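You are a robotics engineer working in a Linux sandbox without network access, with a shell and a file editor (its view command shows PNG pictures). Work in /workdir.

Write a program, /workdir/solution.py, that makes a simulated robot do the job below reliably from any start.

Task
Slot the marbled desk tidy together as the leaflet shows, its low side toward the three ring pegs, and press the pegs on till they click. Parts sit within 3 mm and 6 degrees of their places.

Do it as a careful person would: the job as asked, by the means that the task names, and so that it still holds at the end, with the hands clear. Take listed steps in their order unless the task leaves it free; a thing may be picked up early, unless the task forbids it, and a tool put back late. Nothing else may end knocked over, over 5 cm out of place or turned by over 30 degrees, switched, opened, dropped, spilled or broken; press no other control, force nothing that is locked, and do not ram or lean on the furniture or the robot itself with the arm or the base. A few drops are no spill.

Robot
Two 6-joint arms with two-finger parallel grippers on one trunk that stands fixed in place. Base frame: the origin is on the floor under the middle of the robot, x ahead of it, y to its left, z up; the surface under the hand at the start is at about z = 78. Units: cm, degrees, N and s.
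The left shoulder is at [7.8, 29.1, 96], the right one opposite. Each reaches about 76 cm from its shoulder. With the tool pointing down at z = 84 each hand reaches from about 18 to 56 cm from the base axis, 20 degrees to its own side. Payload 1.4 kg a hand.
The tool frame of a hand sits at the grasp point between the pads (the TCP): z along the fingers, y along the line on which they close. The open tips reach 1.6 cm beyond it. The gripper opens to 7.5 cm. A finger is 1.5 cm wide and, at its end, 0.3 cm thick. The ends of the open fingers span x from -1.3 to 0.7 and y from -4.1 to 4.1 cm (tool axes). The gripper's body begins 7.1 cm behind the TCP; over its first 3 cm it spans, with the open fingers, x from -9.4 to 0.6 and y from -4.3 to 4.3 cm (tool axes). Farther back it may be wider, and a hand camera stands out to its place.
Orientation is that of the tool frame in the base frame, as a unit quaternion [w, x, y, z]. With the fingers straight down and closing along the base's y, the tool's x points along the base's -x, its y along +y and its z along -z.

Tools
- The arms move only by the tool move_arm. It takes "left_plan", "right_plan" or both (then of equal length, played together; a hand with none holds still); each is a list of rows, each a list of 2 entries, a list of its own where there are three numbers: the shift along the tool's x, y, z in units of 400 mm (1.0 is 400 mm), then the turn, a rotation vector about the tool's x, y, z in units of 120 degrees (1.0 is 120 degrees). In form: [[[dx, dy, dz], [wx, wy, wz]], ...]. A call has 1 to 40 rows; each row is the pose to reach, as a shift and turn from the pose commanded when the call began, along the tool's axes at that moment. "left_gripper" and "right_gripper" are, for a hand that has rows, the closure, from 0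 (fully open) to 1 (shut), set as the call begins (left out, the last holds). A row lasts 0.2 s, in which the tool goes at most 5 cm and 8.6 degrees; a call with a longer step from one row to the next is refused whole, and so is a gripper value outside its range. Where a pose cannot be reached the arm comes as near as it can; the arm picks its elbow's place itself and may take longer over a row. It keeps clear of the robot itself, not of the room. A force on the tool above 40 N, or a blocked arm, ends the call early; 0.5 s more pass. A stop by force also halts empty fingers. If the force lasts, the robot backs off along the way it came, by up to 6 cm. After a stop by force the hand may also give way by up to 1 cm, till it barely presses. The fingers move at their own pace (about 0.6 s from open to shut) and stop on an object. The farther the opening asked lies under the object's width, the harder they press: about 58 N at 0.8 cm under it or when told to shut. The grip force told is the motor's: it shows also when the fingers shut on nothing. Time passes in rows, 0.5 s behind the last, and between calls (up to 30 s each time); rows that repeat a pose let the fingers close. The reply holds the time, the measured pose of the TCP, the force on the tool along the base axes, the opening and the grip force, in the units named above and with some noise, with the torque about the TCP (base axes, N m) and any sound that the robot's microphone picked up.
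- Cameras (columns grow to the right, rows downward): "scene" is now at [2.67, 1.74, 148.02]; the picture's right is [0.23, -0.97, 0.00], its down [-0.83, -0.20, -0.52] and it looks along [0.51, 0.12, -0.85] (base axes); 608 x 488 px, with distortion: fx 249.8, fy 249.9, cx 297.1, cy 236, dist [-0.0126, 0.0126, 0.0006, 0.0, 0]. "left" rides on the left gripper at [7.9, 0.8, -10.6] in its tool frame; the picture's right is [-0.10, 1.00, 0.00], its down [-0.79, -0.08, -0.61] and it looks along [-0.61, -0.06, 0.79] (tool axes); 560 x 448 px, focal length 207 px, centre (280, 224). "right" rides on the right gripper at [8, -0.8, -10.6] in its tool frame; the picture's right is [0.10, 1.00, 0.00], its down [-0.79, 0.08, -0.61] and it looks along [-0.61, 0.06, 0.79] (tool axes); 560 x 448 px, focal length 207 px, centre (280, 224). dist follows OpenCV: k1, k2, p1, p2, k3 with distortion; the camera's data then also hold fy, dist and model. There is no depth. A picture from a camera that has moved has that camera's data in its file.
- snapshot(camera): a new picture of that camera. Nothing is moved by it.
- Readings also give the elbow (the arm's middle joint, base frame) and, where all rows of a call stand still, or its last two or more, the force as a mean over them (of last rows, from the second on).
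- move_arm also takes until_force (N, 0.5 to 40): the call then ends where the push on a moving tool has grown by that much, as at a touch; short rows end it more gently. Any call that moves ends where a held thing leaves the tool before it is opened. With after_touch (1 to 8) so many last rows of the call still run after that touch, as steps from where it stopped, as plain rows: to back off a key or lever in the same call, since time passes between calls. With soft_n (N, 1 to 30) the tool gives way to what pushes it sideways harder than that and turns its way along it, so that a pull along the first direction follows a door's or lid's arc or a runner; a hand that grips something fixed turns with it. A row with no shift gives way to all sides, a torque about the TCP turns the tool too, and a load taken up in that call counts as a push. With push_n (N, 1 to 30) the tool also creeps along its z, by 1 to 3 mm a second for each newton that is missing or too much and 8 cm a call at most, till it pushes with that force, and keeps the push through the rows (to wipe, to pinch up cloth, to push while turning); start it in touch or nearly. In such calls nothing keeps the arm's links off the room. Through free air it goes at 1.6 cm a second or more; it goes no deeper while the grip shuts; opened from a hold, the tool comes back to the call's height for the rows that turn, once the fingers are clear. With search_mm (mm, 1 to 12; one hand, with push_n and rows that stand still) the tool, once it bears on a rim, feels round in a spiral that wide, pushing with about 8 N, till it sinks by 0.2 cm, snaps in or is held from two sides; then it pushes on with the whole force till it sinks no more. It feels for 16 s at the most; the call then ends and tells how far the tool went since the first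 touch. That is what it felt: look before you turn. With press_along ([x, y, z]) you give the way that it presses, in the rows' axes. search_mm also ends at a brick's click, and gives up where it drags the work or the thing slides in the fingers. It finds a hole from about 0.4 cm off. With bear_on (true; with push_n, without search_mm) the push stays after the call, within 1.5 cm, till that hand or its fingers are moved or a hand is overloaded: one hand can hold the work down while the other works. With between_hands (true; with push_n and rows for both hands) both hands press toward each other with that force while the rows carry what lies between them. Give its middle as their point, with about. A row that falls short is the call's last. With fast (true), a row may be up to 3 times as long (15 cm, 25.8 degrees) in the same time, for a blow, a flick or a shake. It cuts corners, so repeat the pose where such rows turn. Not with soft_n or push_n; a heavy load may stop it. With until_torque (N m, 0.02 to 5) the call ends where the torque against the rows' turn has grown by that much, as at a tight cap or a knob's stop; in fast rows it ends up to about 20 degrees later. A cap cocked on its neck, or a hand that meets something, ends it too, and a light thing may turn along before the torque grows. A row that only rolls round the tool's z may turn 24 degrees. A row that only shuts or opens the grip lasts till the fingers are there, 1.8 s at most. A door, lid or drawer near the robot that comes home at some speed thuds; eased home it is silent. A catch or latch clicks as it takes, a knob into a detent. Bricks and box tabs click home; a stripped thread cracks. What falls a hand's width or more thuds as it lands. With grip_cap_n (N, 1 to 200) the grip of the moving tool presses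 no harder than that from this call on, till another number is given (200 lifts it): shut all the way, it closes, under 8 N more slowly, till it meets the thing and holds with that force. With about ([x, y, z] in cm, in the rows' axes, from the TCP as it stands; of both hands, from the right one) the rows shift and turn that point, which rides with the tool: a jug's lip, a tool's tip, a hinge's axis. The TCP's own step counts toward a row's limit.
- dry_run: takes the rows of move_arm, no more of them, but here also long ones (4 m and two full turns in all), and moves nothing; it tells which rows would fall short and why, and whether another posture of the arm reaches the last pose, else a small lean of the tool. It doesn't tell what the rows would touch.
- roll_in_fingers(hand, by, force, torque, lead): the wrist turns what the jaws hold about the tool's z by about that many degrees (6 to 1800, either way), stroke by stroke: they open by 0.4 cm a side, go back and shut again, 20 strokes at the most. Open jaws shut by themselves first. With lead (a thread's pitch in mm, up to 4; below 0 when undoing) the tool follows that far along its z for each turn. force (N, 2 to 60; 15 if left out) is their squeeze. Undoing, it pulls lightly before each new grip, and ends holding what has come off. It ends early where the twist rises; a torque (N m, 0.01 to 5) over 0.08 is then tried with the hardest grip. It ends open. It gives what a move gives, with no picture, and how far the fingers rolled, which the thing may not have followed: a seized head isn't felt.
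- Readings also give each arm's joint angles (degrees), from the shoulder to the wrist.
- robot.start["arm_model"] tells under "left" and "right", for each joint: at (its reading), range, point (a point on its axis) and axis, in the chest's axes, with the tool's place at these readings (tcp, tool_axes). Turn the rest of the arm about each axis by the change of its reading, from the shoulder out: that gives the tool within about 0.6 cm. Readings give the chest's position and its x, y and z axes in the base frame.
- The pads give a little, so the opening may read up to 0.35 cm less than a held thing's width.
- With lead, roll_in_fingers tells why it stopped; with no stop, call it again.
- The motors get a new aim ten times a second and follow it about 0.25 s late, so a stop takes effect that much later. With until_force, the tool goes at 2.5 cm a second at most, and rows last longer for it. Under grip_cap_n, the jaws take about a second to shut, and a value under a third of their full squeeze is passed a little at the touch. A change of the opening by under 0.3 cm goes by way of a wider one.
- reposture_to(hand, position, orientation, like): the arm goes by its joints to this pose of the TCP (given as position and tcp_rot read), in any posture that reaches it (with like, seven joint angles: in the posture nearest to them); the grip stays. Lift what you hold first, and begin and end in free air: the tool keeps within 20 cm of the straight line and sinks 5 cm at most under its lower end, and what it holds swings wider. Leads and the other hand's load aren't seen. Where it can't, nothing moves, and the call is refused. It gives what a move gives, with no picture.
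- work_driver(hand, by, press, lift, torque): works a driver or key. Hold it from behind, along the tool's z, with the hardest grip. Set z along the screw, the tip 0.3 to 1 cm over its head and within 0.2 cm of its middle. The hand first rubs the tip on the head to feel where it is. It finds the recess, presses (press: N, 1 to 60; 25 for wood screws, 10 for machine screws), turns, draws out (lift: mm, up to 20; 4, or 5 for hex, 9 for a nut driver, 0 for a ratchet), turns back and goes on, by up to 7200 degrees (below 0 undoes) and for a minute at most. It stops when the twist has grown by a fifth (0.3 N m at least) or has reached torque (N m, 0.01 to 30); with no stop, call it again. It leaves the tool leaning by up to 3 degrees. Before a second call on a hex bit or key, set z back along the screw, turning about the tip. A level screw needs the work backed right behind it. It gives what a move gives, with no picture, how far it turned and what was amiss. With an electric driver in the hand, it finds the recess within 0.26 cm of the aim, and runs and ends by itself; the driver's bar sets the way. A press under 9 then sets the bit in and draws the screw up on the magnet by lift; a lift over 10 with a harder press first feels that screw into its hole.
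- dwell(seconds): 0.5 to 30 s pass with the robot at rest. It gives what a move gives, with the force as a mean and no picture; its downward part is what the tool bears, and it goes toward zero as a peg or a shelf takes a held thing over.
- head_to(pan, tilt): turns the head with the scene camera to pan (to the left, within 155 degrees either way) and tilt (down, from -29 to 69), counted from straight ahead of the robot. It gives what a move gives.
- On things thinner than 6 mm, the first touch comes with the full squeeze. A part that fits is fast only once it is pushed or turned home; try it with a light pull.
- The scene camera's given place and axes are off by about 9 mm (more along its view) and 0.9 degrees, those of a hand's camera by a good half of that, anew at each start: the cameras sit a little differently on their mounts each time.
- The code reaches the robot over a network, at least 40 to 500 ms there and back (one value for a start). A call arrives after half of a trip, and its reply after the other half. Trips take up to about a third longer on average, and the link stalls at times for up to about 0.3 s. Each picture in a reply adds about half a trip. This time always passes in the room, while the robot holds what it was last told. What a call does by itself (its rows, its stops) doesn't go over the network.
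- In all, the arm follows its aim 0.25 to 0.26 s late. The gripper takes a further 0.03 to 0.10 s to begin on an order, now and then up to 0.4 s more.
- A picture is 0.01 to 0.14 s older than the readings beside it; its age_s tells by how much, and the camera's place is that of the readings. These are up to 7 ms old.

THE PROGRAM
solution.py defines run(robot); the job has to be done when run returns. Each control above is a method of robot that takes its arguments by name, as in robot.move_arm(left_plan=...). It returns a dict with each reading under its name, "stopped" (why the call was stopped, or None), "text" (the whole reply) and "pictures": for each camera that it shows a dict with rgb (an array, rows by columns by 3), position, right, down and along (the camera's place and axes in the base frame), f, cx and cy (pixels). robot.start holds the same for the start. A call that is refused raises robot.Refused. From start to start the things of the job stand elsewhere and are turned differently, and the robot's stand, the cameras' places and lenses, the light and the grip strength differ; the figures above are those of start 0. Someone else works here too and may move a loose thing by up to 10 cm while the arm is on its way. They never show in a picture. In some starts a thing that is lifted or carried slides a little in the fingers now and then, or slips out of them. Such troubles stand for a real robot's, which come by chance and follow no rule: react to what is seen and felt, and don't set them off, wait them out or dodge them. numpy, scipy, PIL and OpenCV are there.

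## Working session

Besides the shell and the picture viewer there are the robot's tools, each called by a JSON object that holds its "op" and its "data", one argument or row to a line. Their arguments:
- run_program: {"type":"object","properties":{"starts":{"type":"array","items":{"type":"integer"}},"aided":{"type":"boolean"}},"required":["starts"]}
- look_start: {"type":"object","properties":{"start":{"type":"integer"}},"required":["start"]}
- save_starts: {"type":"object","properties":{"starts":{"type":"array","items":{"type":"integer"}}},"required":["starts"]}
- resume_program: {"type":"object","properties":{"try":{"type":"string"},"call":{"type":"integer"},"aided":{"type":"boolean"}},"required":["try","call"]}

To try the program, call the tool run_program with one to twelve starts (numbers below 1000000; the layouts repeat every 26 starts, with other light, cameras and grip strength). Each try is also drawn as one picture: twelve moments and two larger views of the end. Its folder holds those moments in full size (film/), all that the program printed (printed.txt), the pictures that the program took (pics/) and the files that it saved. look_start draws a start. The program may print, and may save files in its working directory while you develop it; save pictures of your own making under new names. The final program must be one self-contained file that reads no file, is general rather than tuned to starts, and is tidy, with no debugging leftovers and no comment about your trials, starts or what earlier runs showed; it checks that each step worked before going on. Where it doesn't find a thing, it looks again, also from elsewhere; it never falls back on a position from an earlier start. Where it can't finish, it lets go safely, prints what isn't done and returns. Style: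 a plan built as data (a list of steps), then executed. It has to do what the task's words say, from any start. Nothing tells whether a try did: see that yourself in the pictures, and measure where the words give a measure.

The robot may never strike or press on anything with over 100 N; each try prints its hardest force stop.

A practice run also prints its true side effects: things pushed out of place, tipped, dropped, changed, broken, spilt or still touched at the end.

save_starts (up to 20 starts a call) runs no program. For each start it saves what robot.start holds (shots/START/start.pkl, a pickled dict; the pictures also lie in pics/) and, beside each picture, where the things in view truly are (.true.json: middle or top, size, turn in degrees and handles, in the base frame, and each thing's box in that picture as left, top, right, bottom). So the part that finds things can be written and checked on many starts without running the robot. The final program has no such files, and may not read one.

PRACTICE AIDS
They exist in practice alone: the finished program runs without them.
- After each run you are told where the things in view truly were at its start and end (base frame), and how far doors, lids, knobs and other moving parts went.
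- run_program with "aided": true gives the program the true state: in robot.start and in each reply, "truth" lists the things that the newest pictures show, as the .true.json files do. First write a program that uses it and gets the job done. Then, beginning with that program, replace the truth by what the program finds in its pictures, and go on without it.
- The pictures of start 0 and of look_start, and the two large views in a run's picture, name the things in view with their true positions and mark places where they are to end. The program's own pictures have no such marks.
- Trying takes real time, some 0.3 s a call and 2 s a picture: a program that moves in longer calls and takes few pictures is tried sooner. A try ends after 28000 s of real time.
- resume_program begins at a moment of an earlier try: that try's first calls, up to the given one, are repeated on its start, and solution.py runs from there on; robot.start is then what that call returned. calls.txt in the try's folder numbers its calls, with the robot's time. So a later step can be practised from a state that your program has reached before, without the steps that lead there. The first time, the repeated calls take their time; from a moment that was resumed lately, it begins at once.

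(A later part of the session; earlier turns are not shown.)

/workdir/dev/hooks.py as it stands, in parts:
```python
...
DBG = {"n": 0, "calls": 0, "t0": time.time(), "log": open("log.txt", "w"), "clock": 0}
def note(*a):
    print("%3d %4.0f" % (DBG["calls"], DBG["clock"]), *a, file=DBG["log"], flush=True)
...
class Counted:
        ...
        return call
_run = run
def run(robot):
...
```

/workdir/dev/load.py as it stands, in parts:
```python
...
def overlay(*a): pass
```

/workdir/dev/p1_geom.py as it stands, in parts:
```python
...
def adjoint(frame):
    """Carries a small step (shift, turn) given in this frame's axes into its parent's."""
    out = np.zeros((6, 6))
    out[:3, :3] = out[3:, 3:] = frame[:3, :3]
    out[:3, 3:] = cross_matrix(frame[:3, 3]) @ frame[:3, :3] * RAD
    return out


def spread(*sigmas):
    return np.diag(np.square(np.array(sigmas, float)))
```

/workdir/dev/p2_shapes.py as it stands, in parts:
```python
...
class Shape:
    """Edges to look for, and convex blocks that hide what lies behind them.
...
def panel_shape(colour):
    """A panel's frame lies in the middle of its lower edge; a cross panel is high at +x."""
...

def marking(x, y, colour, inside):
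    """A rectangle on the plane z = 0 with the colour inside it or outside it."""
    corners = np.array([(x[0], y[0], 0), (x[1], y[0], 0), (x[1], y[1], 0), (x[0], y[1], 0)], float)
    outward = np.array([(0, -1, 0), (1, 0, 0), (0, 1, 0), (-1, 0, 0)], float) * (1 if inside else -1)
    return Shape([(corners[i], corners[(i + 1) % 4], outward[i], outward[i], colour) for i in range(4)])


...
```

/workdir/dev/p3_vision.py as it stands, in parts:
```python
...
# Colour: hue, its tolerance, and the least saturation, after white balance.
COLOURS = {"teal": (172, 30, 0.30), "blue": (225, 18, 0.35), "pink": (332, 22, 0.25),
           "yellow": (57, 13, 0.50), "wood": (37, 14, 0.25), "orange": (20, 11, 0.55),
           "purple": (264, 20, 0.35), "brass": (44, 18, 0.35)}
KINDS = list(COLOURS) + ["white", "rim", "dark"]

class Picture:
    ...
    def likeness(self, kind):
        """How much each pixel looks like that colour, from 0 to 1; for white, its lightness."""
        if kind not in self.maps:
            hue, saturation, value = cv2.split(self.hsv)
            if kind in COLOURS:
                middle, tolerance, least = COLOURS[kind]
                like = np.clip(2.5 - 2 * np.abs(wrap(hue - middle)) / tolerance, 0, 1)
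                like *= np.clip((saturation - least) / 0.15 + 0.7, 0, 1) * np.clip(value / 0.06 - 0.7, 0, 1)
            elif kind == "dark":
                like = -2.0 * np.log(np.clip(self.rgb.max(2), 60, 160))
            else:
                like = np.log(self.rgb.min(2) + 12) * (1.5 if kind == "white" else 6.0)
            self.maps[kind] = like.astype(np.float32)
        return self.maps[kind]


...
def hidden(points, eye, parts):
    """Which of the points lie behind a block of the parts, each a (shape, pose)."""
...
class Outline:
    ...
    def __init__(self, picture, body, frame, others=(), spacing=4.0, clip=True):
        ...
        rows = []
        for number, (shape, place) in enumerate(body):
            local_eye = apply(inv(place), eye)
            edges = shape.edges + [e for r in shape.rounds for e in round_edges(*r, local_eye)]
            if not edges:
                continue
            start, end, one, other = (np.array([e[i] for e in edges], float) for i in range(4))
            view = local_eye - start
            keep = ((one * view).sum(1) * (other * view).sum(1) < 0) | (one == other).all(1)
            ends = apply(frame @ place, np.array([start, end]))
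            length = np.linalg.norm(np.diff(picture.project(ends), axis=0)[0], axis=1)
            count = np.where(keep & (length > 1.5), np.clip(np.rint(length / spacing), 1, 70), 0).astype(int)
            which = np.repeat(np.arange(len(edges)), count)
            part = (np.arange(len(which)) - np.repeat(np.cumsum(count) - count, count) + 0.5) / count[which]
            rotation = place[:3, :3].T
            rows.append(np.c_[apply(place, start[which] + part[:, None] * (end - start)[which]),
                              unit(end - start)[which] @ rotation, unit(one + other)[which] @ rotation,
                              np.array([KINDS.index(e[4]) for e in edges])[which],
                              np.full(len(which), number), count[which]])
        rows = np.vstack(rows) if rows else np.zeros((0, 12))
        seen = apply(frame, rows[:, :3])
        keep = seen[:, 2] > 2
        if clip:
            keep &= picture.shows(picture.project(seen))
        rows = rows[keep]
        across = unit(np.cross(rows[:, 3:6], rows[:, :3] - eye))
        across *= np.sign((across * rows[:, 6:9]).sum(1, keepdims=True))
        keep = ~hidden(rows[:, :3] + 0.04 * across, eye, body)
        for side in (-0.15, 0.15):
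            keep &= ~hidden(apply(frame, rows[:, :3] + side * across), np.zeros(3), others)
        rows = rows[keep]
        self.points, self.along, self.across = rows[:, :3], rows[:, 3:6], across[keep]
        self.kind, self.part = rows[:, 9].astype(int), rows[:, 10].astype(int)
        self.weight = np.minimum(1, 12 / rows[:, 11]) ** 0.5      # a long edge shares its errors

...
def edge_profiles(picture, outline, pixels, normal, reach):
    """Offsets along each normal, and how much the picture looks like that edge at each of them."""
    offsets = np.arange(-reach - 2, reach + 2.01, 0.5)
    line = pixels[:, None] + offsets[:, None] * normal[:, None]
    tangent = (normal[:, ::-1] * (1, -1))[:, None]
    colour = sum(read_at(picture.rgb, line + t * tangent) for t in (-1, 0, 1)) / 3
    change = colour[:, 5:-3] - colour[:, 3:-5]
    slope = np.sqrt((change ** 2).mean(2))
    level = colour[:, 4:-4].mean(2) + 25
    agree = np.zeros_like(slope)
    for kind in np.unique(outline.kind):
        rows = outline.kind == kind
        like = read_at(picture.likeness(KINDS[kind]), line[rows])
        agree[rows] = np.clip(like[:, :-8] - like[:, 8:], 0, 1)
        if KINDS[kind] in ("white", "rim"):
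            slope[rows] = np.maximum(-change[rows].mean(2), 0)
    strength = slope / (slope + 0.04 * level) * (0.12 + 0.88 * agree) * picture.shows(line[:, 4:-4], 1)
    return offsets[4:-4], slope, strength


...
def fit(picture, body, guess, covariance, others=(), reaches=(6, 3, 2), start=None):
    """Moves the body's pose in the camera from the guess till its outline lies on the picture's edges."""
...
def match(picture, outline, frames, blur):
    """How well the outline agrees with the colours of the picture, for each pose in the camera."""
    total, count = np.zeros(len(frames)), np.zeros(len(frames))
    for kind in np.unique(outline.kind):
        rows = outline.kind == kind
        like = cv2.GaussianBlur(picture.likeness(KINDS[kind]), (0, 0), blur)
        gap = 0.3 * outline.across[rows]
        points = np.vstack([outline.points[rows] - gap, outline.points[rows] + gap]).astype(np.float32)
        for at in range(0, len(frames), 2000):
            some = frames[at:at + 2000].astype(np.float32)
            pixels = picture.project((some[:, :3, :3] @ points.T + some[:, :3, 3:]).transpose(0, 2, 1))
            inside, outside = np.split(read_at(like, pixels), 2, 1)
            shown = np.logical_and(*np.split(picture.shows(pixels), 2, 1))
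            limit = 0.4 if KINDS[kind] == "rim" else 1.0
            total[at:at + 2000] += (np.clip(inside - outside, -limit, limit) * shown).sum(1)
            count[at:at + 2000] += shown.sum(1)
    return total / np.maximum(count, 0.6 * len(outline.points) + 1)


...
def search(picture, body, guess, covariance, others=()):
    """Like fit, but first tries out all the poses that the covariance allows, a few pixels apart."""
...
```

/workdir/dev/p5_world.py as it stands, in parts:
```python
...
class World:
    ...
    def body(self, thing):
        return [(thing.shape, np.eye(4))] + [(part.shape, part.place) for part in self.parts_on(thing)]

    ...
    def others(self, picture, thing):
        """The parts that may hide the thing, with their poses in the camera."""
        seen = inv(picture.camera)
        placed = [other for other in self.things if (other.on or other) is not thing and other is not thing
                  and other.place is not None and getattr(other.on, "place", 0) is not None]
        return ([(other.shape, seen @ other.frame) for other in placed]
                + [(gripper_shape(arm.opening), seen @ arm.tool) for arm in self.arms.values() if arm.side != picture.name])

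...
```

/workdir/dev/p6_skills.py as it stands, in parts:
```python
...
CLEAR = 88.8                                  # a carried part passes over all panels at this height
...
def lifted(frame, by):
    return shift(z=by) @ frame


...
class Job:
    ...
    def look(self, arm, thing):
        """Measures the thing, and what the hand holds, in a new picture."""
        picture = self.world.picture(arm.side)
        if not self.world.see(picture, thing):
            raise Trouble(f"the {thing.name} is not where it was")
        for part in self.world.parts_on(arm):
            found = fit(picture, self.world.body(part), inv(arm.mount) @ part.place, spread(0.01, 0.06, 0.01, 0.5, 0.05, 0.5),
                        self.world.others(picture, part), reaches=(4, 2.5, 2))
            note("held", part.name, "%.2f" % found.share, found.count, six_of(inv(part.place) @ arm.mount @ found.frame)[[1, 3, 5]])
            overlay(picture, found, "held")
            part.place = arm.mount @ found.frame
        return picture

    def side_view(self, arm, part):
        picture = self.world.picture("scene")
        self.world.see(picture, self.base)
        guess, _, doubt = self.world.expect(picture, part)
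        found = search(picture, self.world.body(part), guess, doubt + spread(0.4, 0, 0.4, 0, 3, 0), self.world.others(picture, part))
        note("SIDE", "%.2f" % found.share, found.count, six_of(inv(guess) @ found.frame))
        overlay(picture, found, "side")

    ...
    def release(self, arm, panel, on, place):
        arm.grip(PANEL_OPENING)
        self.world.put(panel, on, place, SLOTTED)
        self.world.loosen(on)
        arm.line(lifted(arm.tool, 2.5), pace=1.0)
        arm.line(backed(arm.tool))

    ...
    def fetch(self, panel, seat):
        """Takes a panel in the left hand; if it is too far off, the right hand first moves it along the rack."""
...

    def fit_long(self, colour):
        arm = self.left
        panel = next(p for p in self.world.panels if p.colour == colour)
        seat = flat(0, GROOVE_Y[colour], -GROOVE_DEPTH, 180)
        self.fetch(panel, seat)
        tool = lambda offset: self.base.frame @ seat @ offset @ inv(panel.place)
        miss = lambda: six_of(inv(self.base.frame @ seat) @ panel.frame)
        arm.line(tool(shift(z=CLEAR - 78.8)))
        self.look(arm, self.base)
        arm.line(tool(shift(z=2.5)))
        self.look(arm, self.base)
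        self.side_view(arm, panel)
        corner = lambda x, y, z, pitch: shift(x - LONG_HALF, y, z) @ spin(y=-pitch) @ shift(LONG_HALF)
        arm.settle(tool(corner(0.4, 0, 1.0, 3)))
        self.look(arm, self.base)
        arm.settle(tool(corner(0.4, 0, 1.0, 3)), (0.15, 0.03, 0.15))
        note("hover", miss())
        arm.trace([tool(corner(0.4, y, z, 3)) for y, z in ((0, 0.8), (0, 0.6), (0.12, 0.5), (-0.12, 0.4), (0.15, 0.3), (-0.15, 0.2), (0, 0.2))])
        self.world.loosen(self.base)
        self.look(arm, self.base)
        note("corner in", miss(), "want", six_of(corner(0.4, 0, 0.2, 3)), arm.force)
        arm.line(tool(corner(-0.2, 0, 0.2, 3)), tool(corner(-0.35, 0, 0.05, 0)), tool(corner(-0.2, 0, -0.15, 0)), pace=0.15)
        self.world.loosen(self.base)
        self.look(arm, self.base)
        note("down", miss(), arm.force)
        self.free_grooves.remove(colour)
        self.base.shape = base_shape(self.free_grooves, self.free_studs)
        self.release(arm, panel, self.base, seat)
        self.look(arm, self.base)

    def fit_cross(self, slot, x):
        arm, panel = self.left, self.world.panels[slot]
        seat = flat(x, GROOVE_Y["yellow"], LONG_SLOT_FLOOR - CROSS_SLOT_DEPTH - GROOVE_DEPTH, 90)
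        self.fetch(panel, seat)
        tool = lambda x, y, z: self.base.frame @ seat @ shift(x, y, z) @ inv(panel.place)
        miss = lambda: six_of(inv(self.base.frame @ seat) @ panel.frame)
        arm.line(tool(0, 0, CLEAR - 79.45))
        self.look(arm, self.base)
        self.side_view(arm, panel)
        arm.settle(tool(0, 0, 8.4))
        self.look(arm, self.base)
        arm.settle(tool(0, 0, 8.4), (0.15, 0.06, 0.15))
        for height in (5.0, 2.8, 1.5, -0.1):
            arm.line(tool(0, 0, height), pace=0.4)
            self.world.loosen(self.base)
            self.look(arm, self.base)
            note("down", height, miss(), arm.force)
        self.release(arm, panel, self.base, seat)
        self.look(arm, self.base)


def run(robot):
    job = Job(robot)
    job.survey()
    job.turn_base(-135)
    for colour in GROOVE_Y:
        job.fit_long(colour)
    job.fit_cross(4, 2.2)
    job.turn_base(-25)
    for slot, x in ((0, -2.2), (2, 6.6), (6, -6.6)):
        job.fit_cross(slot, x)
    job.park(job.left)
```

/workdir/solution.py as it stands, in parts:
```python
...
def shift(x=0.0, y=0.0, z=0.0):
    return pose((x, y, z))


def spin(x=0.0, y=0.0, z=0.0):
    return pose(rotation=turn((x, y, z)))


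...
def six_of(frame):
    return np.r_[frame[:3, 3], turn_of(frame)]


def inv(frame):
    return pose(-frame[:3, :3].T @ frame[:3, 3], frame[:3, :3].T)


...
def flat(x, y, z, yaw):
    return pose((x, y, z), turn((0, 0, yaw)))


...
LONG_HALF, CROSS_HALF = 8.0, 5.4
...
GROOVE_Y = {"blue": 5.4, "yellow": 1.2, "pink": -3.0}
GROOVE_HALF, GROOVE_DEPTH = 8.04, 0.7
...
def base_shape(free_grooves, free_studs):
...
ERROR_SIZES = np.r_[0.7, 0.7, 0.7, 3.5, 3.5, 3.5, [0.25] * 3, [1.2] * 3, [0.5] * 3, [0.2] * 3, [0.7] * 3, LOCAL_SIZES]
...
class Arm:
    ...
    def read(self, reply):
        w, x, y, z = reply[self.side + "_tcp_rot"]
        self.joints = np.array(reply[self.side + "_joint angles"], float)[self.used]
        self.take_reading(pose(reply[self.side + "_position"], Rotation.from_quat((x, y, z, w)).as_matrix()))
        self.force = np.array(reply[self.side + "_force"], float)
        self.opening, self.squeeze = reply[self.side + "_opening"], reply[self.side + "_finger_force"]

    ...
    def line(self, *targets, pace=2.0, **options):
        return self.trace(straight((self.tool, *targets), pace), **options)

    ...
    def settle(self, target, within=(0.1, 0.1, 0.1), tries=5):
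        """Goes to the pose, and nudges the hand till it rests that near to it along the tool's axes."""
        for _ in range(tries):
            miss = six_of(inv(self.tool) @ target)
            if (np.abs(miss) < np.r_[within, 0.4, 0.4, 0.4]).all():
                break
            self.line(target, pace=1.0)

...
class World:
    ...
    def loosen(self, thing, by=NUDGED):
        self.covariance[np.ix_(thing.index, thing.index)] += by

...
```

View /workdir/pics/a.png

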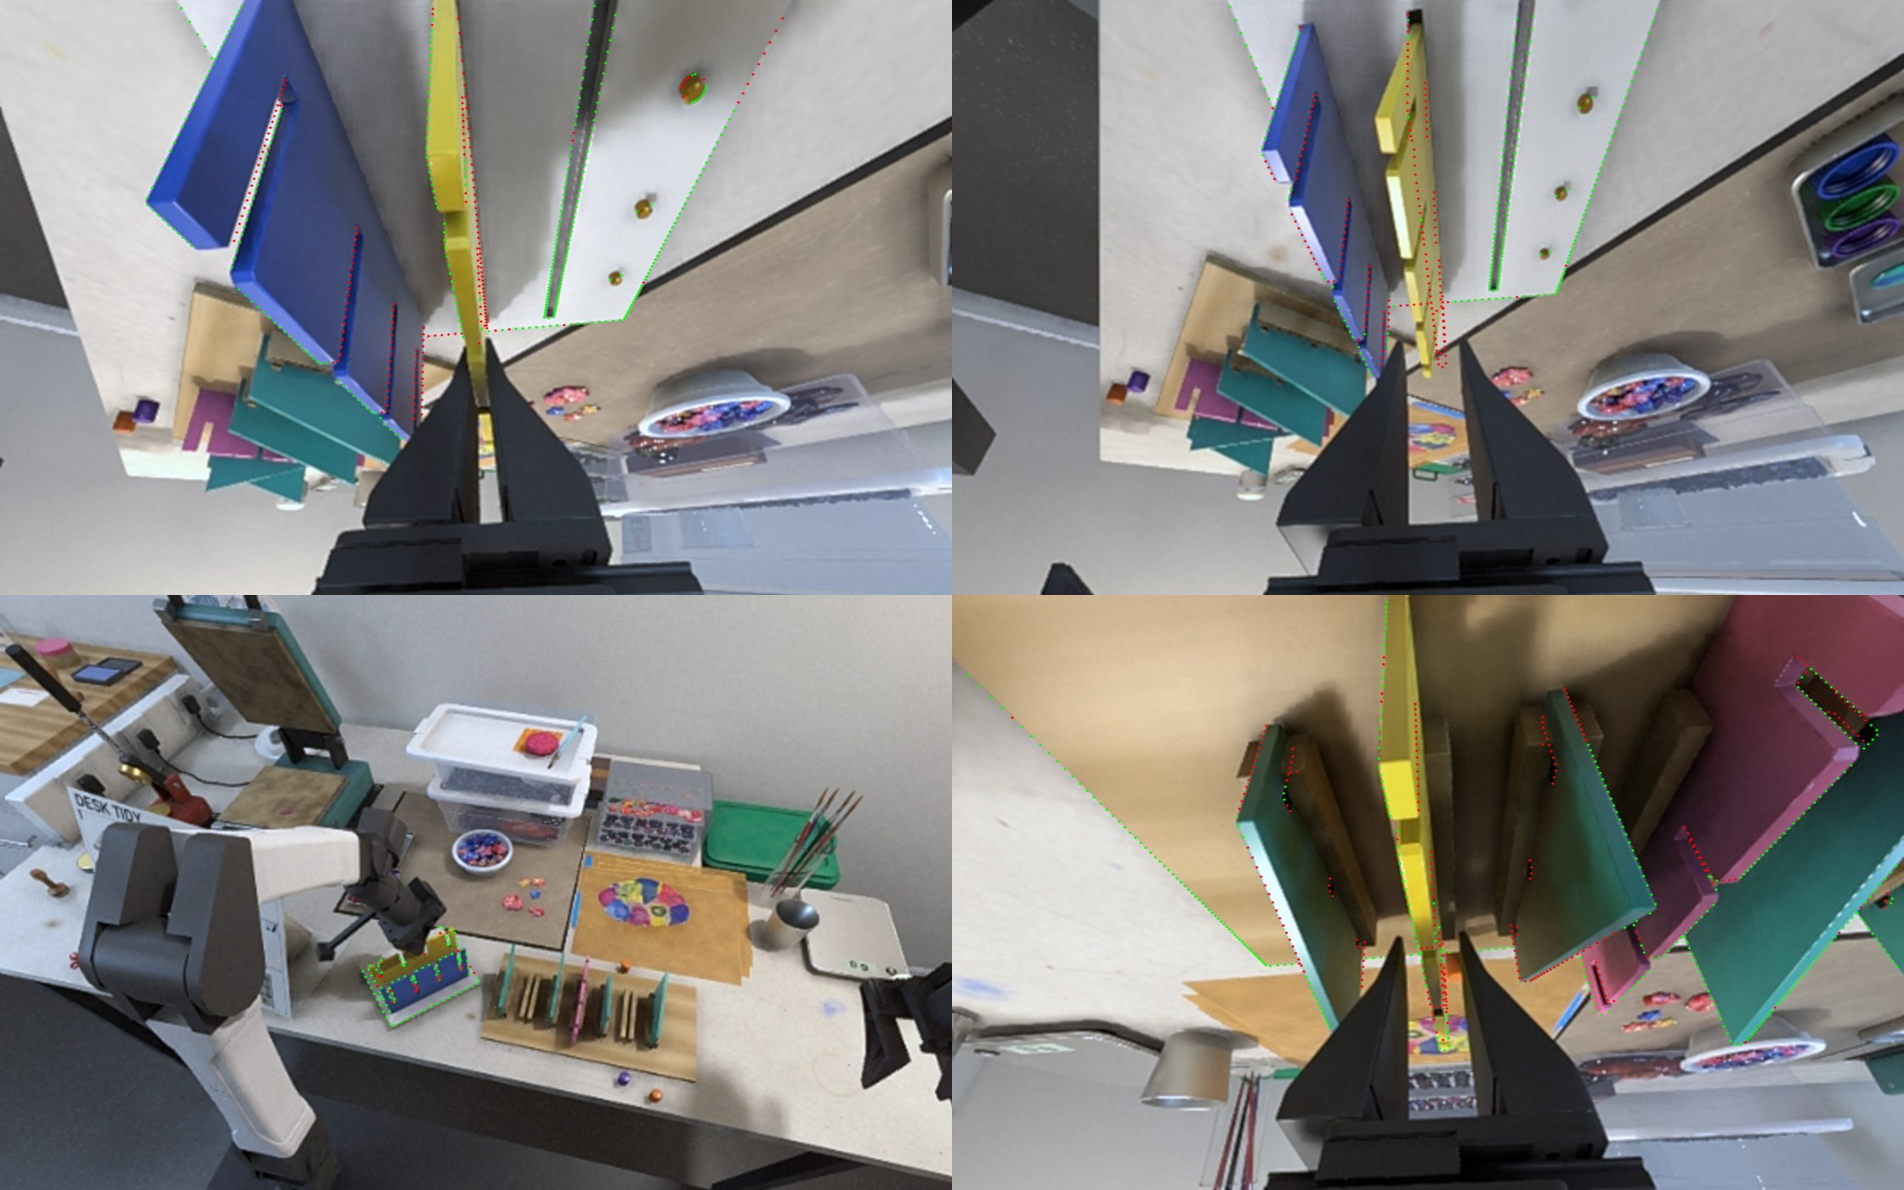

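```bash
cd /workdir && python3 - <<'E'
from PIL import Image
import glob,numpy as np
R='runs/011_start0/'
print(sorted(glob.glob(R+'pics/*.png'))[10:30])
ims=[Image.open(R+f'ov{n:03d}.jpg').crop((440,0,680,480)).resize((480,960),Image.BICUBIC) for n in (35,65,67,69)]
M=Image.new('RGB',(1920,960))
for i,m in enumerate(ims): M.paste(m,(480*i,0))
M.save('pics/a.png')
E
```

```text
['runs/011_start0/pics/027_left.png', 'runs/011_start0/pics/030_left.png', 'runs/011_start0/pics/035_left.png', 'runs/011_start0/pics/037_left.png', 'runs/011_start0/pics/038_scene.png', 'runs/011_start0/pics/041_left.png', 'runs/011_start0/pics/046_left.png', 'runs/011_start0/pics/048_left.png', 'runs/011_start0/pics/053_left.png', 'runs/011_start0/pics/056_left.png', 'runs/011_start0/pics/058_left.png', 'runs/011_start0/pics/060_left.png', 'runs/011_start0/pics/065_left.png', 'runs/011_start0/pics/070_left.png', 'runs/011_start0/pics/073_left.png', 'runs/011_start0/pics/074_scene.png', 'runs/011_start0/pics/077_left.png', 'runs/011_start0/pics/080_left.png', 'runs/011_start0/pics/082_left.png', 'runs/011_start0/pics/087_left.png']
```

View /workdir/pics/a.png

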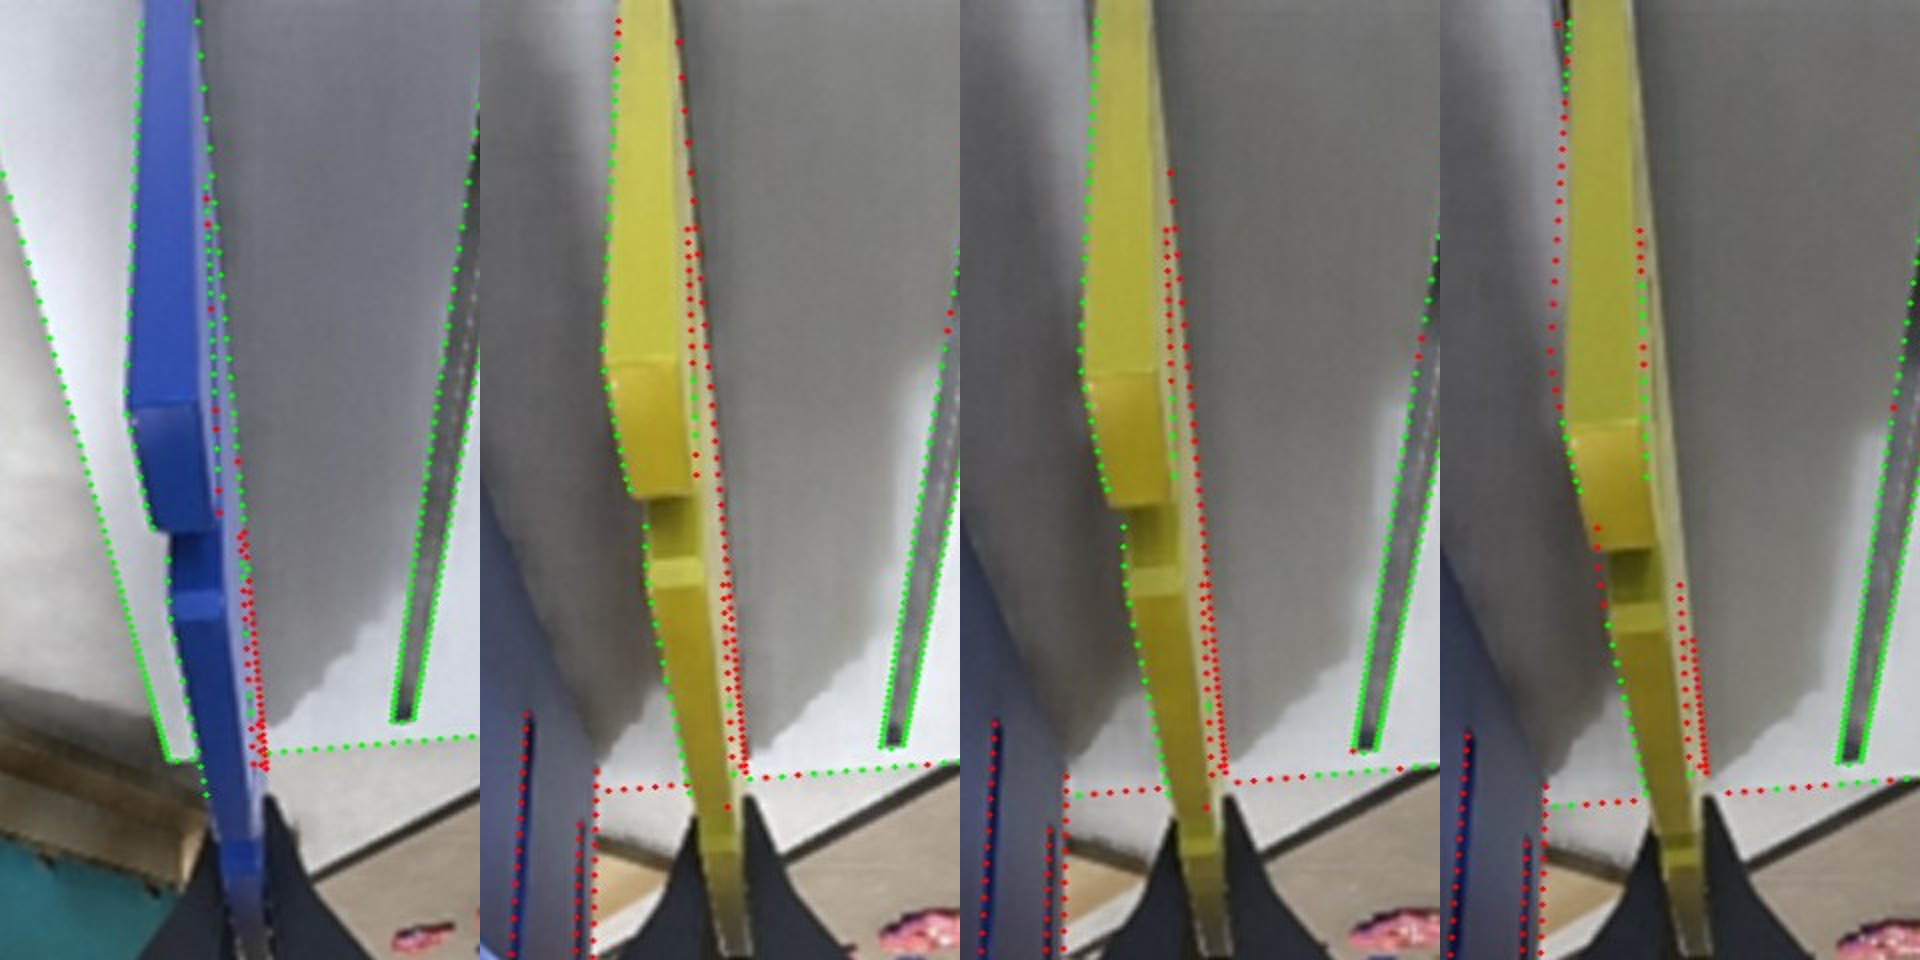

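```bash
cd /workdir && python3 - <<'E'
s=open('dev/p3_vision.py').read()
s=s.replace('"blue": (225, 18, 0.35)','"blue": (225, 18, 0.30)').replace('"yellow": (57, 13, 0.50)','"yellow": (57, 13, 0.32)')
open('dev/p3_vision.py','w').write(s)
s=open('dev/p6_skills.py').read()
a=s.index('    def fit_long(self'); b=s.index('    def fit_cross(self')
s=s[:a]+'''    def fit_long(self, colour):
        arm = self.left
        panel = next(p for p in self.world.panels if p.colour == colour)
        seat = flat(0, GROOVE_Y[colour], -GROOVE_DEPTH, 180)
        self.fetch(panel, seat)
        tool = lambda offset: self.base.frame @ seat @ offset @ inv(panel.place)
        miss = lambda: six_of(shift(LONG_HALF) @ inv(self.base.frame @ seat) @ panel.frame @ shift(-LONG_HALF))
        arm.line(tool(shift(z=CLEAR - 78.8)))
        self.look(arm, self.base)
        corner = lambda x, y, z, pitch, yaw=0: shift(x - LONG_HALF, y, z) @ spin(y=-pitch, z=yaw) @ shift(LONG_HALF)
        rng = np.random.default_rng(1)
        for attempt in range(8 if colour == "yellow" else 1):
            arm.line(tool(corner(0.5, 0, 1.2, 4)))
            self.look(arm, self.base)
            off = rng.choice([-0.12, 0, 0.12]) * (colour == "yellow")
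            arm.settle(tool(corner(0.5, off, 0.95, 4)), (0.15, 0.05, 0.15))
            note("HOVER", off, miss())
            way = [(0, 0.55), (0.25, 0.45), (-0.25, 0.35), (0.15, 0.25), (0, 0.15)]
            arm.line(*[tool(corner(0.5, y + off, z, 4)) for y, z in way], pace=0.12)
            self.world.loosen(self.base)
            self.look(arm, self.base)
            note("CORNER", miss(), arm.force)
            if miss()[2] < 0.42:
                arm.line(tool(corner(-0.2, 0, 0.1, 4)), tool(corner(-0.3, 0, 0.05, 2)), tool(corner(-0.35, 0, -0.1, 0)), pace=0.15)
                self.world.loosen(self.base)
                self.look(arm, self.base)
                note("DOWN", miss(), arm.force)
                self.side_view(arm, panel)
            if colour == "yellow" and attempt < 7:
                arm.line(lifted(arm.tool, 1.5), pace=0.5)
                self.world.loosen(self.base)
        self.free_grooves.remove(colour)
        self.base.shape = base_shape(self.free_grooves, self.free_studs)
        self.release(arm, panel, self.base, seat)
        self.look(arm, self.base)

'''+s[b:]
a=s.index('def run(robot)')
s=s[:a]+'''PLAN = [(Job.survey,), (Job.turn_base, -135), (Job.fit_long, "blue"), (Job.fit_long, "yellow"), (Job.fit_long, "pink"),
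        (Job.fit_cross, 4, 2.2), (Job.turn_base, -25), (Job.fit_cross, 0, -2.2), (Job.fit_cross, 2, 6.6), (Job.fit_cross, 6, -6.6)]


def run(robot):
    job = Job(robot)
    for action, *details in PLAN:
        action(job, *details)
'''
open('dev/p6_skills.py','w').write(s)
s=open('dev/hooks.py').read()
a=s.index('_run = run')
s=s[:a]+'''import base64, io, traceback
class _P(pickle.Pickler):
    def persistent_id(s, o):
        if isinstance(o, Counted): return "robot"
        if isinstance(o, type) and o.__name__ in globals() and globals()[o.__name__] is o and o.__name__ in ("Job", "World", "Arm", "Thing", "Shape"): return o.__name__
class _U(pickle.Unpickler):
    def persistent_load(s, n): return DBG["robot"] if n == "robot" else globals()[n]
RESUME, UPTO = None, 99
def run(robot):
    DBG["robot"] = robot = Counted(robot)
    try:
        first = 0
        if RESUME:
            first, DBG["calls"], job = _U(io.BytesIO(base64.b64decode(RESUME))).load()
            n = len(ERROR_SIZES); job.left.errors, job.right.errors = job.world.errors[:n], job.world.errors[n:2 * n]
        else:
            job = Job(robot)
        for i, (action, *details) in list(enumerate(PLAN))[first:UPTO]:
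            with open("state%02d_%d.pkl" % (i, DBG["calls"]), "wb") as f: _P(f).dump((i, DBG["calls"], job))
            note("=====", i, action.__name__, details)
            action(job, *details)
    except Exception:
        note(traceback.format_exc()); print(traceback.format_exc()[-600:])
    finally:
        note("real time", time.time() - DBG["t0"], "cpu", time.process_time())
'''
open('dev/hooks.py','w').write(s)
E
cat > build.sh <<'E'
#!/bin/bash
# build.sh [UPTO [statefile]]
cat dev/p[1-9]_*.py dev/hooks.py > solution.py
[ -n "$1" ] && echo "UPTO = $1" >> solution.py
[ -n "$2" ] && echo "RESUME = '$(base64 -w0 $2)'" >> solution.py
python3 -m py_compile solution.py && wc -l solution.py
E
./build.sh; head -5 runs/011_start0/calls.txt | cut -c1-200; tail -2 runs/011_start0/calls.txt | cut -c1-200
```

```text
1235 solution.py
1 4.4 s move_arm
2 7.5 s move_arm
3 7.7 s snapshot
4 9.8 s move_arm
5 10.0 s snapshot
87 119.2 s move_arm
88 119.3 s snapshot
```

{"op": "run_program", "data": {
  "starts": [0]
}}

```text
start 0: the program ran to its end; ended at 211 s after 139 calls; force stops 0; side effects: dt front is still touched; picture: runs/012_start0/film.png
truly, at the start (base frame, cm): tidy base middle [48.3, 28.7, 79.2], turned 139.0 degrees; long panel middle [43.5, -0.9, 81.7], turned 0.0 degrees; long panel middle [43.5, -9.7, 82.5], turned 0.0 degrees; long panel middle [43.5, 7.9, 83.2], turned 0.0 degrees; cross panel middle [43.5, 12.3, 83.1], turned 0.0 degrees; cross panel middle [43.5, 3.5, 83.1], turned 0.0 degrees; cross panel middle [43.5, -5.3, 83.1], turned 180.0 degrees; cross panel middle [43.5, -14.1, 83.1], turned 0.0 degrees; ring peg middle [54.5, -8.5, 79.1], turned 50.0 degrees; ring peg middle [31.8, -10.1, 79.1], turned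 -11.0 degrees; ring peg middle [30.0, -15.4, 79.1], turned 154.0 degrees; panel board middle [43.5, -3.5, 79.4], turned -90.0 degrees; dial middle [57.5, -56.0, 82.8], turned to 0.0 degrees (shut 0.0, open 355.0); kitchen timer middle [57.5, -56.0, 79.7], turned -90.0 degrees; heart charm middle [65.1, 11.1, 78.5], turned -90.0 degrees; rose charm middle [66.5, 16.5, 78.5], turned -90.0 degrees
truly, at the end (base frame, cm): tidy base middle [43.1, 29.7, 79.1], turned 134.0 degrees; long panel middle [45.4, 31.4, 83.5], turned -47.0 degrees; long panel middle [42.9, 28.6, 83.2], turned -47.0 degrees; long panel middle [39.2, 26.0, 83.2], turned -46.0 degrees; cross panel middle [43.5, 12.3, 83.1], turned 0.0 degrees; cross panel middle [43.5, 3.5, 83.1], turned 0.0 degrees; cross panel middle [43.5, -5.3, 83.1], turned 180.0 degrees; cross panel middle [43.5, -14.1, 83.1], turned 0.0 degrees; ring peg middle [54.5, -8.5, 79.1], turned 50.0 degrees; ring peg middle [31.8, -10.1, 79.1], turned -11.0 degrees; ring peg middle [30.0, -15.4, 79.1], turned 154.0 degrees; bottle top middle [60.2, 44.9, 79.1], turned -67.0 degrees; bottle top middle [63.8, 44.9, 79.1], turned -21.0 degrees; steel cap dish middle [63.8, 46.8, 78.9], turned -90.0 degrees; bottle top middle [67.4, 44.9, 79.1], turned 25.0 degrees; rose charm middle [66.5, 16.5, 78.5], turned -90.0 degrees
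truly, parts that move: dial turns from 0 (shut) to 355 (open) degrees: 0 at the start, 0 to 0 on the way, 0 at the end
Traceback (most recent call last):
  File "solution.py", line 1231, in run
    action(job, *details)
    ~~~~~~^^^^^^^^^^^^^^^
  File "solution.py", line 1133, in fit_long
    self.look(arm, self.base)
    ~~~~~~~~~^^^^^^^^^^^^^^^^
  File "solution.py", line 950, in look
    raise Trouble(f"the {thing.name} is not where it was")
<run_path>.Trouble: the base is not where it was
```

```bash
cd /workdir && grep -E 'HOVER|CORNER|DOWN|SIDE|=====|REPLY' runs/012_start0/log.txt; ls runs/012_start0/state*
```

```text
  0    0 ===== 0 survey []
  1    6 ===== 1 turn_base [-135]
 15   22 ===== 2 fit_long ['blue']
 31   45 HOVER 0.0 [ 0.42  0.02  1.01 -0.26 -3.92 -0.23]
 33   49 CORNER [ 0.67 -0.04  0.05  0.09 -4.39  0.46] [0.1 0.1 0.6]
 35   54 DOWN [ 0.08  0.01 -0.1   0.02 -1.02  0.09] [-5.3  0.2 -1. ]
 36   54 SIDE 0.66 21 [-0.02  0.07  0.07 -0.02  0.31 -0.01]
 40   59 ===== 3 fit_long ['yellow']
 57   84 HOVER 0.0 [ 0.43 -0.01  0.86 -0.13 -4.09 -0.22]
 59   88 CORNER [ 0.5   0.02  0.23 -0.05 -3.93 -0.09] [3.3 0.  0.6]
 61   93 DOWN [-0.02  0.04 -0.02 -0.03 -1.04  0.16] [-2.6 -0.2  2.8]
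 62   93 SIDE 0.62 16 [-0.12  0.01 -0.02 -0.01  0.66 -0.02]
 66   98 HOVER 0.0 [ 0.42 -0.03  0.88 -0.34 -4.32 -0.12]
 68  103 CORNER [ 0.6   0.12  0.59  0.41 -3.98  0.72] [-0.8  0.2  7.8]
 72  108 HOVER 0.12 [ 0.38  0.08  0.87 -0.23 -3.98 -0.03]
 74  112 CORNER [ 0.66  0.15  0.49  0.29 -4.07  0.64] [ 1.1 -0.3  6.7]
 79  118 HOVER 0.12 [ 0.5   0.17  0.91 -0.14 -4.03 -0.39]
 81  122 CORNER [ 0.68 -0.03  0.11  0.23 -4.02 -0.11] [ 1.2 -0.7 -0.2]
 83  127 DOWN [ 0.12  0.02 -0.1  -0.03 -1.43  0.24] [-4.4 -0.1 -1. ]
 84  127 SIDE 0.64 16 [-0.23  0.01  0.01 -0.01  1.09 -0.03]
 91  135 HOVER -0.12 [ 0.5  -0.16  0.92 -0.12 -4.09  0.32]
 93  140 CORNER [ 0.51 -0.04  0.39  0.13 -3.38 -0.12] [1.6 0.8 0.2]
 95  144 DOWN [ 0.13  0.01 -0.2  -0.38 -1.6   0.11] [-4.1 -1.   0.3]
 96  144 SIDE 0.58 14 [-0.19  0.01  0.01 -0.01  0.87 -0.02]
100  150 HOVER -0.12 [ 0.47 -0.07  1.02  0.1  -4.04 -0.04]
102  154 CORNER [ 0.59 -0.05  0.11  0.   -4.19  0.2 ] [ 4.7  0.9 -1.6]
104  159 DOWN [ 0.13  0.02 -0.15  0.   -1.22 -0.03] [-5.  -0.2 -1.3]
105  159 SIDE 0.62 13 [-0.22  0.01  0.01 -0.01  1.21 -0.03]
110  166 HOVER 0.12 [ 0.64  0.13  0.99 -0.01 -3.95 -0.29]
112  170 CORNER [ 0.43  0.15  0.48  0.23 -3.77  0.65] [-0.7 -0.6  7. ]
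116  175 HOVER 0.12 [ 0.42  0.1   0.98 -0.17 -4.13  0.12]
118  180 CORNER [ 0.74  0.21  0.41  0.45 -4.19 -0.07] [ 0.6 -0.4  7.7]
120  184 DOWN [ 1.11  0.42  0.05  0.22 -3.62 -1.13] [-6.8  1.9 14. ]
121  184 SIDE 0.54 13 [-0.19  0.    0.04  0.   -0.13  0.  ]
125  190 ===== 4 fit_long ['pink']
runs/012_start0/state00_0.pkl
runs/012_start0/state01_1.pkl
runs/012_start0/state02_15.pkl
runs/012_start0/state03_40.pkl
runs/012_start0/state04_125.pkl
```

```bash
cd /workdir && python3 - <<'E'
s=open('dev/p3_vision.py').read()
s=s.replace('KINDS = list(COLOURS) + ["white", "rim", "dark"]','KINDS = list(COLOURS) + ["white", "rim", "dark", "crease"]')
s=s.replace('''            keep = ((one * view).sum(1) * (other * view).sum(1) < 0) | (one == other).all(1)
''','''            kinds = np.array([KINDS.index(e[4]) for e in edges])
            facing = (one * view).sum(1) > 0, (other * view).sum(1) > 0
            keep = (facing[0] != facing[1]) | (one == other).all(1) | (facing[0] & (kinds == KINDS.index("crease")))
''')
s=s.replace('''np.array([KINDS.index(e[4]) for e in edges])[which],
                              np.full''','''kinds[which],
                              np.full''')
s=s.replace('''            count = np.where(keep & (length > 1.5), np.clip(np.rint(length / spacing), 1, 70), 0).astype(int)
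''','''            count = np.where(keep & (length > 1.5), np.clip(np.rint(length / spacing), 1, 70), 0).astype(int)
            count[kinds == KINDS.index("crease")] *= 2
''')
s=s.replace('''        keep = ~hidden(rows[:, :3] + 0.04 * across, eye, body)''','''        keep = ~hidden(rows[:, :3] + 0.04 * np.where(rows[:, 9:10] == KINDS.index("crease"), rows[:, 6:9], across), eye, body)''')
s=s.replace('''            elif kind == "dark":''','''            elif kind == "crease":
                level = np.log(cv2.GaussianBlur(self.rgb.mean(2), (0, 0), 0.7) + 25)
                like = np.clip(np.abs(cv2.Sobel(level, cv2.CV_32F, 0, 1)) * 3, 0, 1)
            elif kind == "dark":''')
s=s.replace('''        agree[rows] = np.clip(like[:, :-8] - like[:, 8:], 0, 1)
''','''        agree[rows] = 1 if KINDS[kind] == "crease" else np.clip(like[:, :-8] - like[:, 8:], 0, 1)
''')
s=s.replace('''        gap = 0.3 * outline.across[rows]
''','''        crease = KINDS[kind] == "crease"
        gap = (0 if crease else 0.3) * outline.across[rows]
''')
s=s.replace('(np.clip(inside - outside, -limit, limit) * shown)','((2 * inside if crease else np.clip(inside - outside, -limit, limit)) * shown)')
open('dev/p3_vision.py','w').write(s)
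s=open('dev/p2_shapes.py').read()
s=s.replace('''def marking(''','''def held_shape(colour):
    """A panel as the hand that holds it sees it: nearly edge on, so that the creases across its rim count."""
    shape = panel_shape(colour)
    lengthwise = [edge for edge in shape.edges if edge[0][1] == edge[1][1]]
    across = [(start + (0, 0.07, 0), end - (0, 0.07, 0), one, other, "crease")
              for start, end, one, other, _ in shape.edges if start[1] != end[1]]
    return Shape(lengthwise + across, shape.blocks)


def marking(''')
open('dev/p2_shapes.py','w').write(s)
s=open('dev/p6_skills.py').read()
a=s.index('            found = fit(picture, self.world.body(part)'); b=s.index('            overlay(picture, found, "held")')
s=s[:a]+'''            about = adjoint(inv(part.place))
            doubt = about @ spread(0.05, 0.05, 0.05, 0.4, 1.2, 0.4) @ about.T
            found = search(picture, [(held_shape(part.colour), np.eye(4))], inv(arm.mount) @ part.place, doubt, self.world.others(picture, part))
            cr = found.outline.kind == KINDS.index("crease")
            note("held", part.name, "%.2f" % found.share, found.count, found.hits[cr].sum(), cr.sum(), six_of(inv(part.place) @ arm.mount @ found.frame))
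'''+s[b:]
a=s.index('        miss = lambda: six_of(shift(LONG_HALF)'); b=s.index('        self.free_grooves.remove')
s=s[:a]+'''        miss = lambda: six_of(shift(-LONG_HALF) @ inv(self.base.frame @ seat) @ panel.frame @ shift(LONG_HALF))
        arm.line(tool(shift(z=CLEAR - 78.8)))
        self.look(arm, self.base)
        corner = lambda x, y, z, pitch, yaw=0: shift(LONG_HALF - x, y, z) @ spin(y=pitch, z=yaw) @ shift(-LONG_HALF)
        offs = [0, 0.1, -0.1, 0.05, -0.05, 0.15, -0.15, 0, 0.1, -0.1] if colour == "yellow" else [0]
        for attempt, off in enumerate(offs):
            arm.line(tool(corner(0.5, 0, 1.2, 4)))
            self.look(arm, self.base)
            for _ in range(4):
                arm.line(tool(corner(0.5, off, 0.9, 4)))
                if abs(miss()[1] - off) < 0.04:
                    break
            note("HOVER", off, miss())
            arm.line(tool(corner(0.5, off, 0.1, 4)), pace=0.2)
            note("TOUCH", miss(), arm.force)
            self.world.loosen(self.base)
            self.look(arm, self.base)
            note("CORNER", miss(), arm.force)
            if miss()[2] < 0.3:
                arm.line(tool(corner(-0.2, 0, 0.1, 4)), tool(corner(-0.3, 0, 0.05, 2)), tool(corner(-0.35, 0, -0.1, 0)), pace=0.15)
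                self.world.loosen(self.base)
                self.look(arm, self.base)
                note("DOWN", miss(), arm.force)
                self.side_view(arm, panel)
            if attempt < len(offs) - 1:
                arm.line(lifted(arm.tool, 1.5), pace=0.5)
                self.world.loosen(self.base)
'''+s[b:]
open('dev/p6_skills.py','w').write(s)
E
./build.sh 4 runs/012_start0/state03_40.pkl
```

```text
1257 solution.py
```

{"op": "resume_program", "data": {
  "try": "012_start0",
  "call": 40
}}

```text
start 0: the program ran to its end; ended at 195 s after 106 calls; force stops 0; side effects: none; picture: runs/013_start0/film.png
truly, at the start (base frame, cm): tidy base middle [48.3, 28.7, 79.2], turned 139.0 degrees; long panel middle [43.5, -0.9, 81.7], turned 0.0 degrees; long panel middle [43.5, -9.7, 82.5], turned 0.0 degrees; long panel middle [43.5, 7.9, 83.2], turned 0.0 degrees; cross panel middle [43.5, 12.3, 83.1], turned 0.0 degrees; cross panel middle [43.5, 3.5, 83.1], turned 0.0 degrees; cross panel middle [43.5, -5.3, 83.1], turned 180.0 degrees; cross panel middle [43.5, -14.1, 83.1], turned 0.0 degrees; ring peg middle [54.5, -8.5, 79.1], turned 50.0 degrees; ring peg middle [31.8, -10.1, 79.1], turned -11.0 degrees; ring peg middle [30.0, -15.4, 79.1], turned 154.0 degrees; panel board middle [43.5, -3.5, 79.4], turned -90.0 degrees; dial middle [57.5, -56.0, 82.8], turned to 0.0 degrees (shut 0.0, open 355.0); kitchen timer middle [57.5, -56.0, 79.7], turned -90.0 degrees; heart charm middle [65.1, 11.1, 78.5], turned -90.0 degrees; rose charm middle [66.5, 16.5, 78.5], turned -90.0 degrees
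truly, at the end (base frame, cm): tidy base middle [43.1, 29.7, 79.1], turned 134.0 degrees; long panel middle [43.5, -0.9, 81.7], turned 0.0 degrees; long panel middle [42.3, 28.8, 82.5], turned -46.0 degrees; long panel middle [39.2, 26.0, 83.2], turned -46.0 degrees; cross panel middle [43.5, 12.3, 83.1], turned 0.0 degrees; cross panel middle [43.5, 3.5, 83.1], turned 0.0 degrees; cross panel middle [43.5, -5.3, 83.1], turned 180.0 degrees; cross panel middle [43.5, -14.1, 83.1], turned 0.0 degrees; ring peg middle [54.5, -8.5, 79.1], turned 50.0 degrees; ring peg middle [31.8, -10.1, 79.1], turned -11.0 degrees; ring peg middle [30.0, -15.4, 79.1], turned 154.0 degrees; bottle top middle [60.2, 44.9, 79.1], turned -67.0 degrees; bottle top middle [63.8, 44.9, 79.1], turned -21.0 degrees; steel cap dish middle [63.8, 46.8, 78.9], turned -90.0 degrees; rose charm middle [66.5, 16.5, 78.5], turned -90.0 degrees; bottle top middle [67.4, 44.9, 79.1], turned 25.0 degrees
truly, parts that move: dial turns from 0 (shut) to 355 (open) degrees: 0 at the start, 0 to 0 on the way, 0 at the end
```

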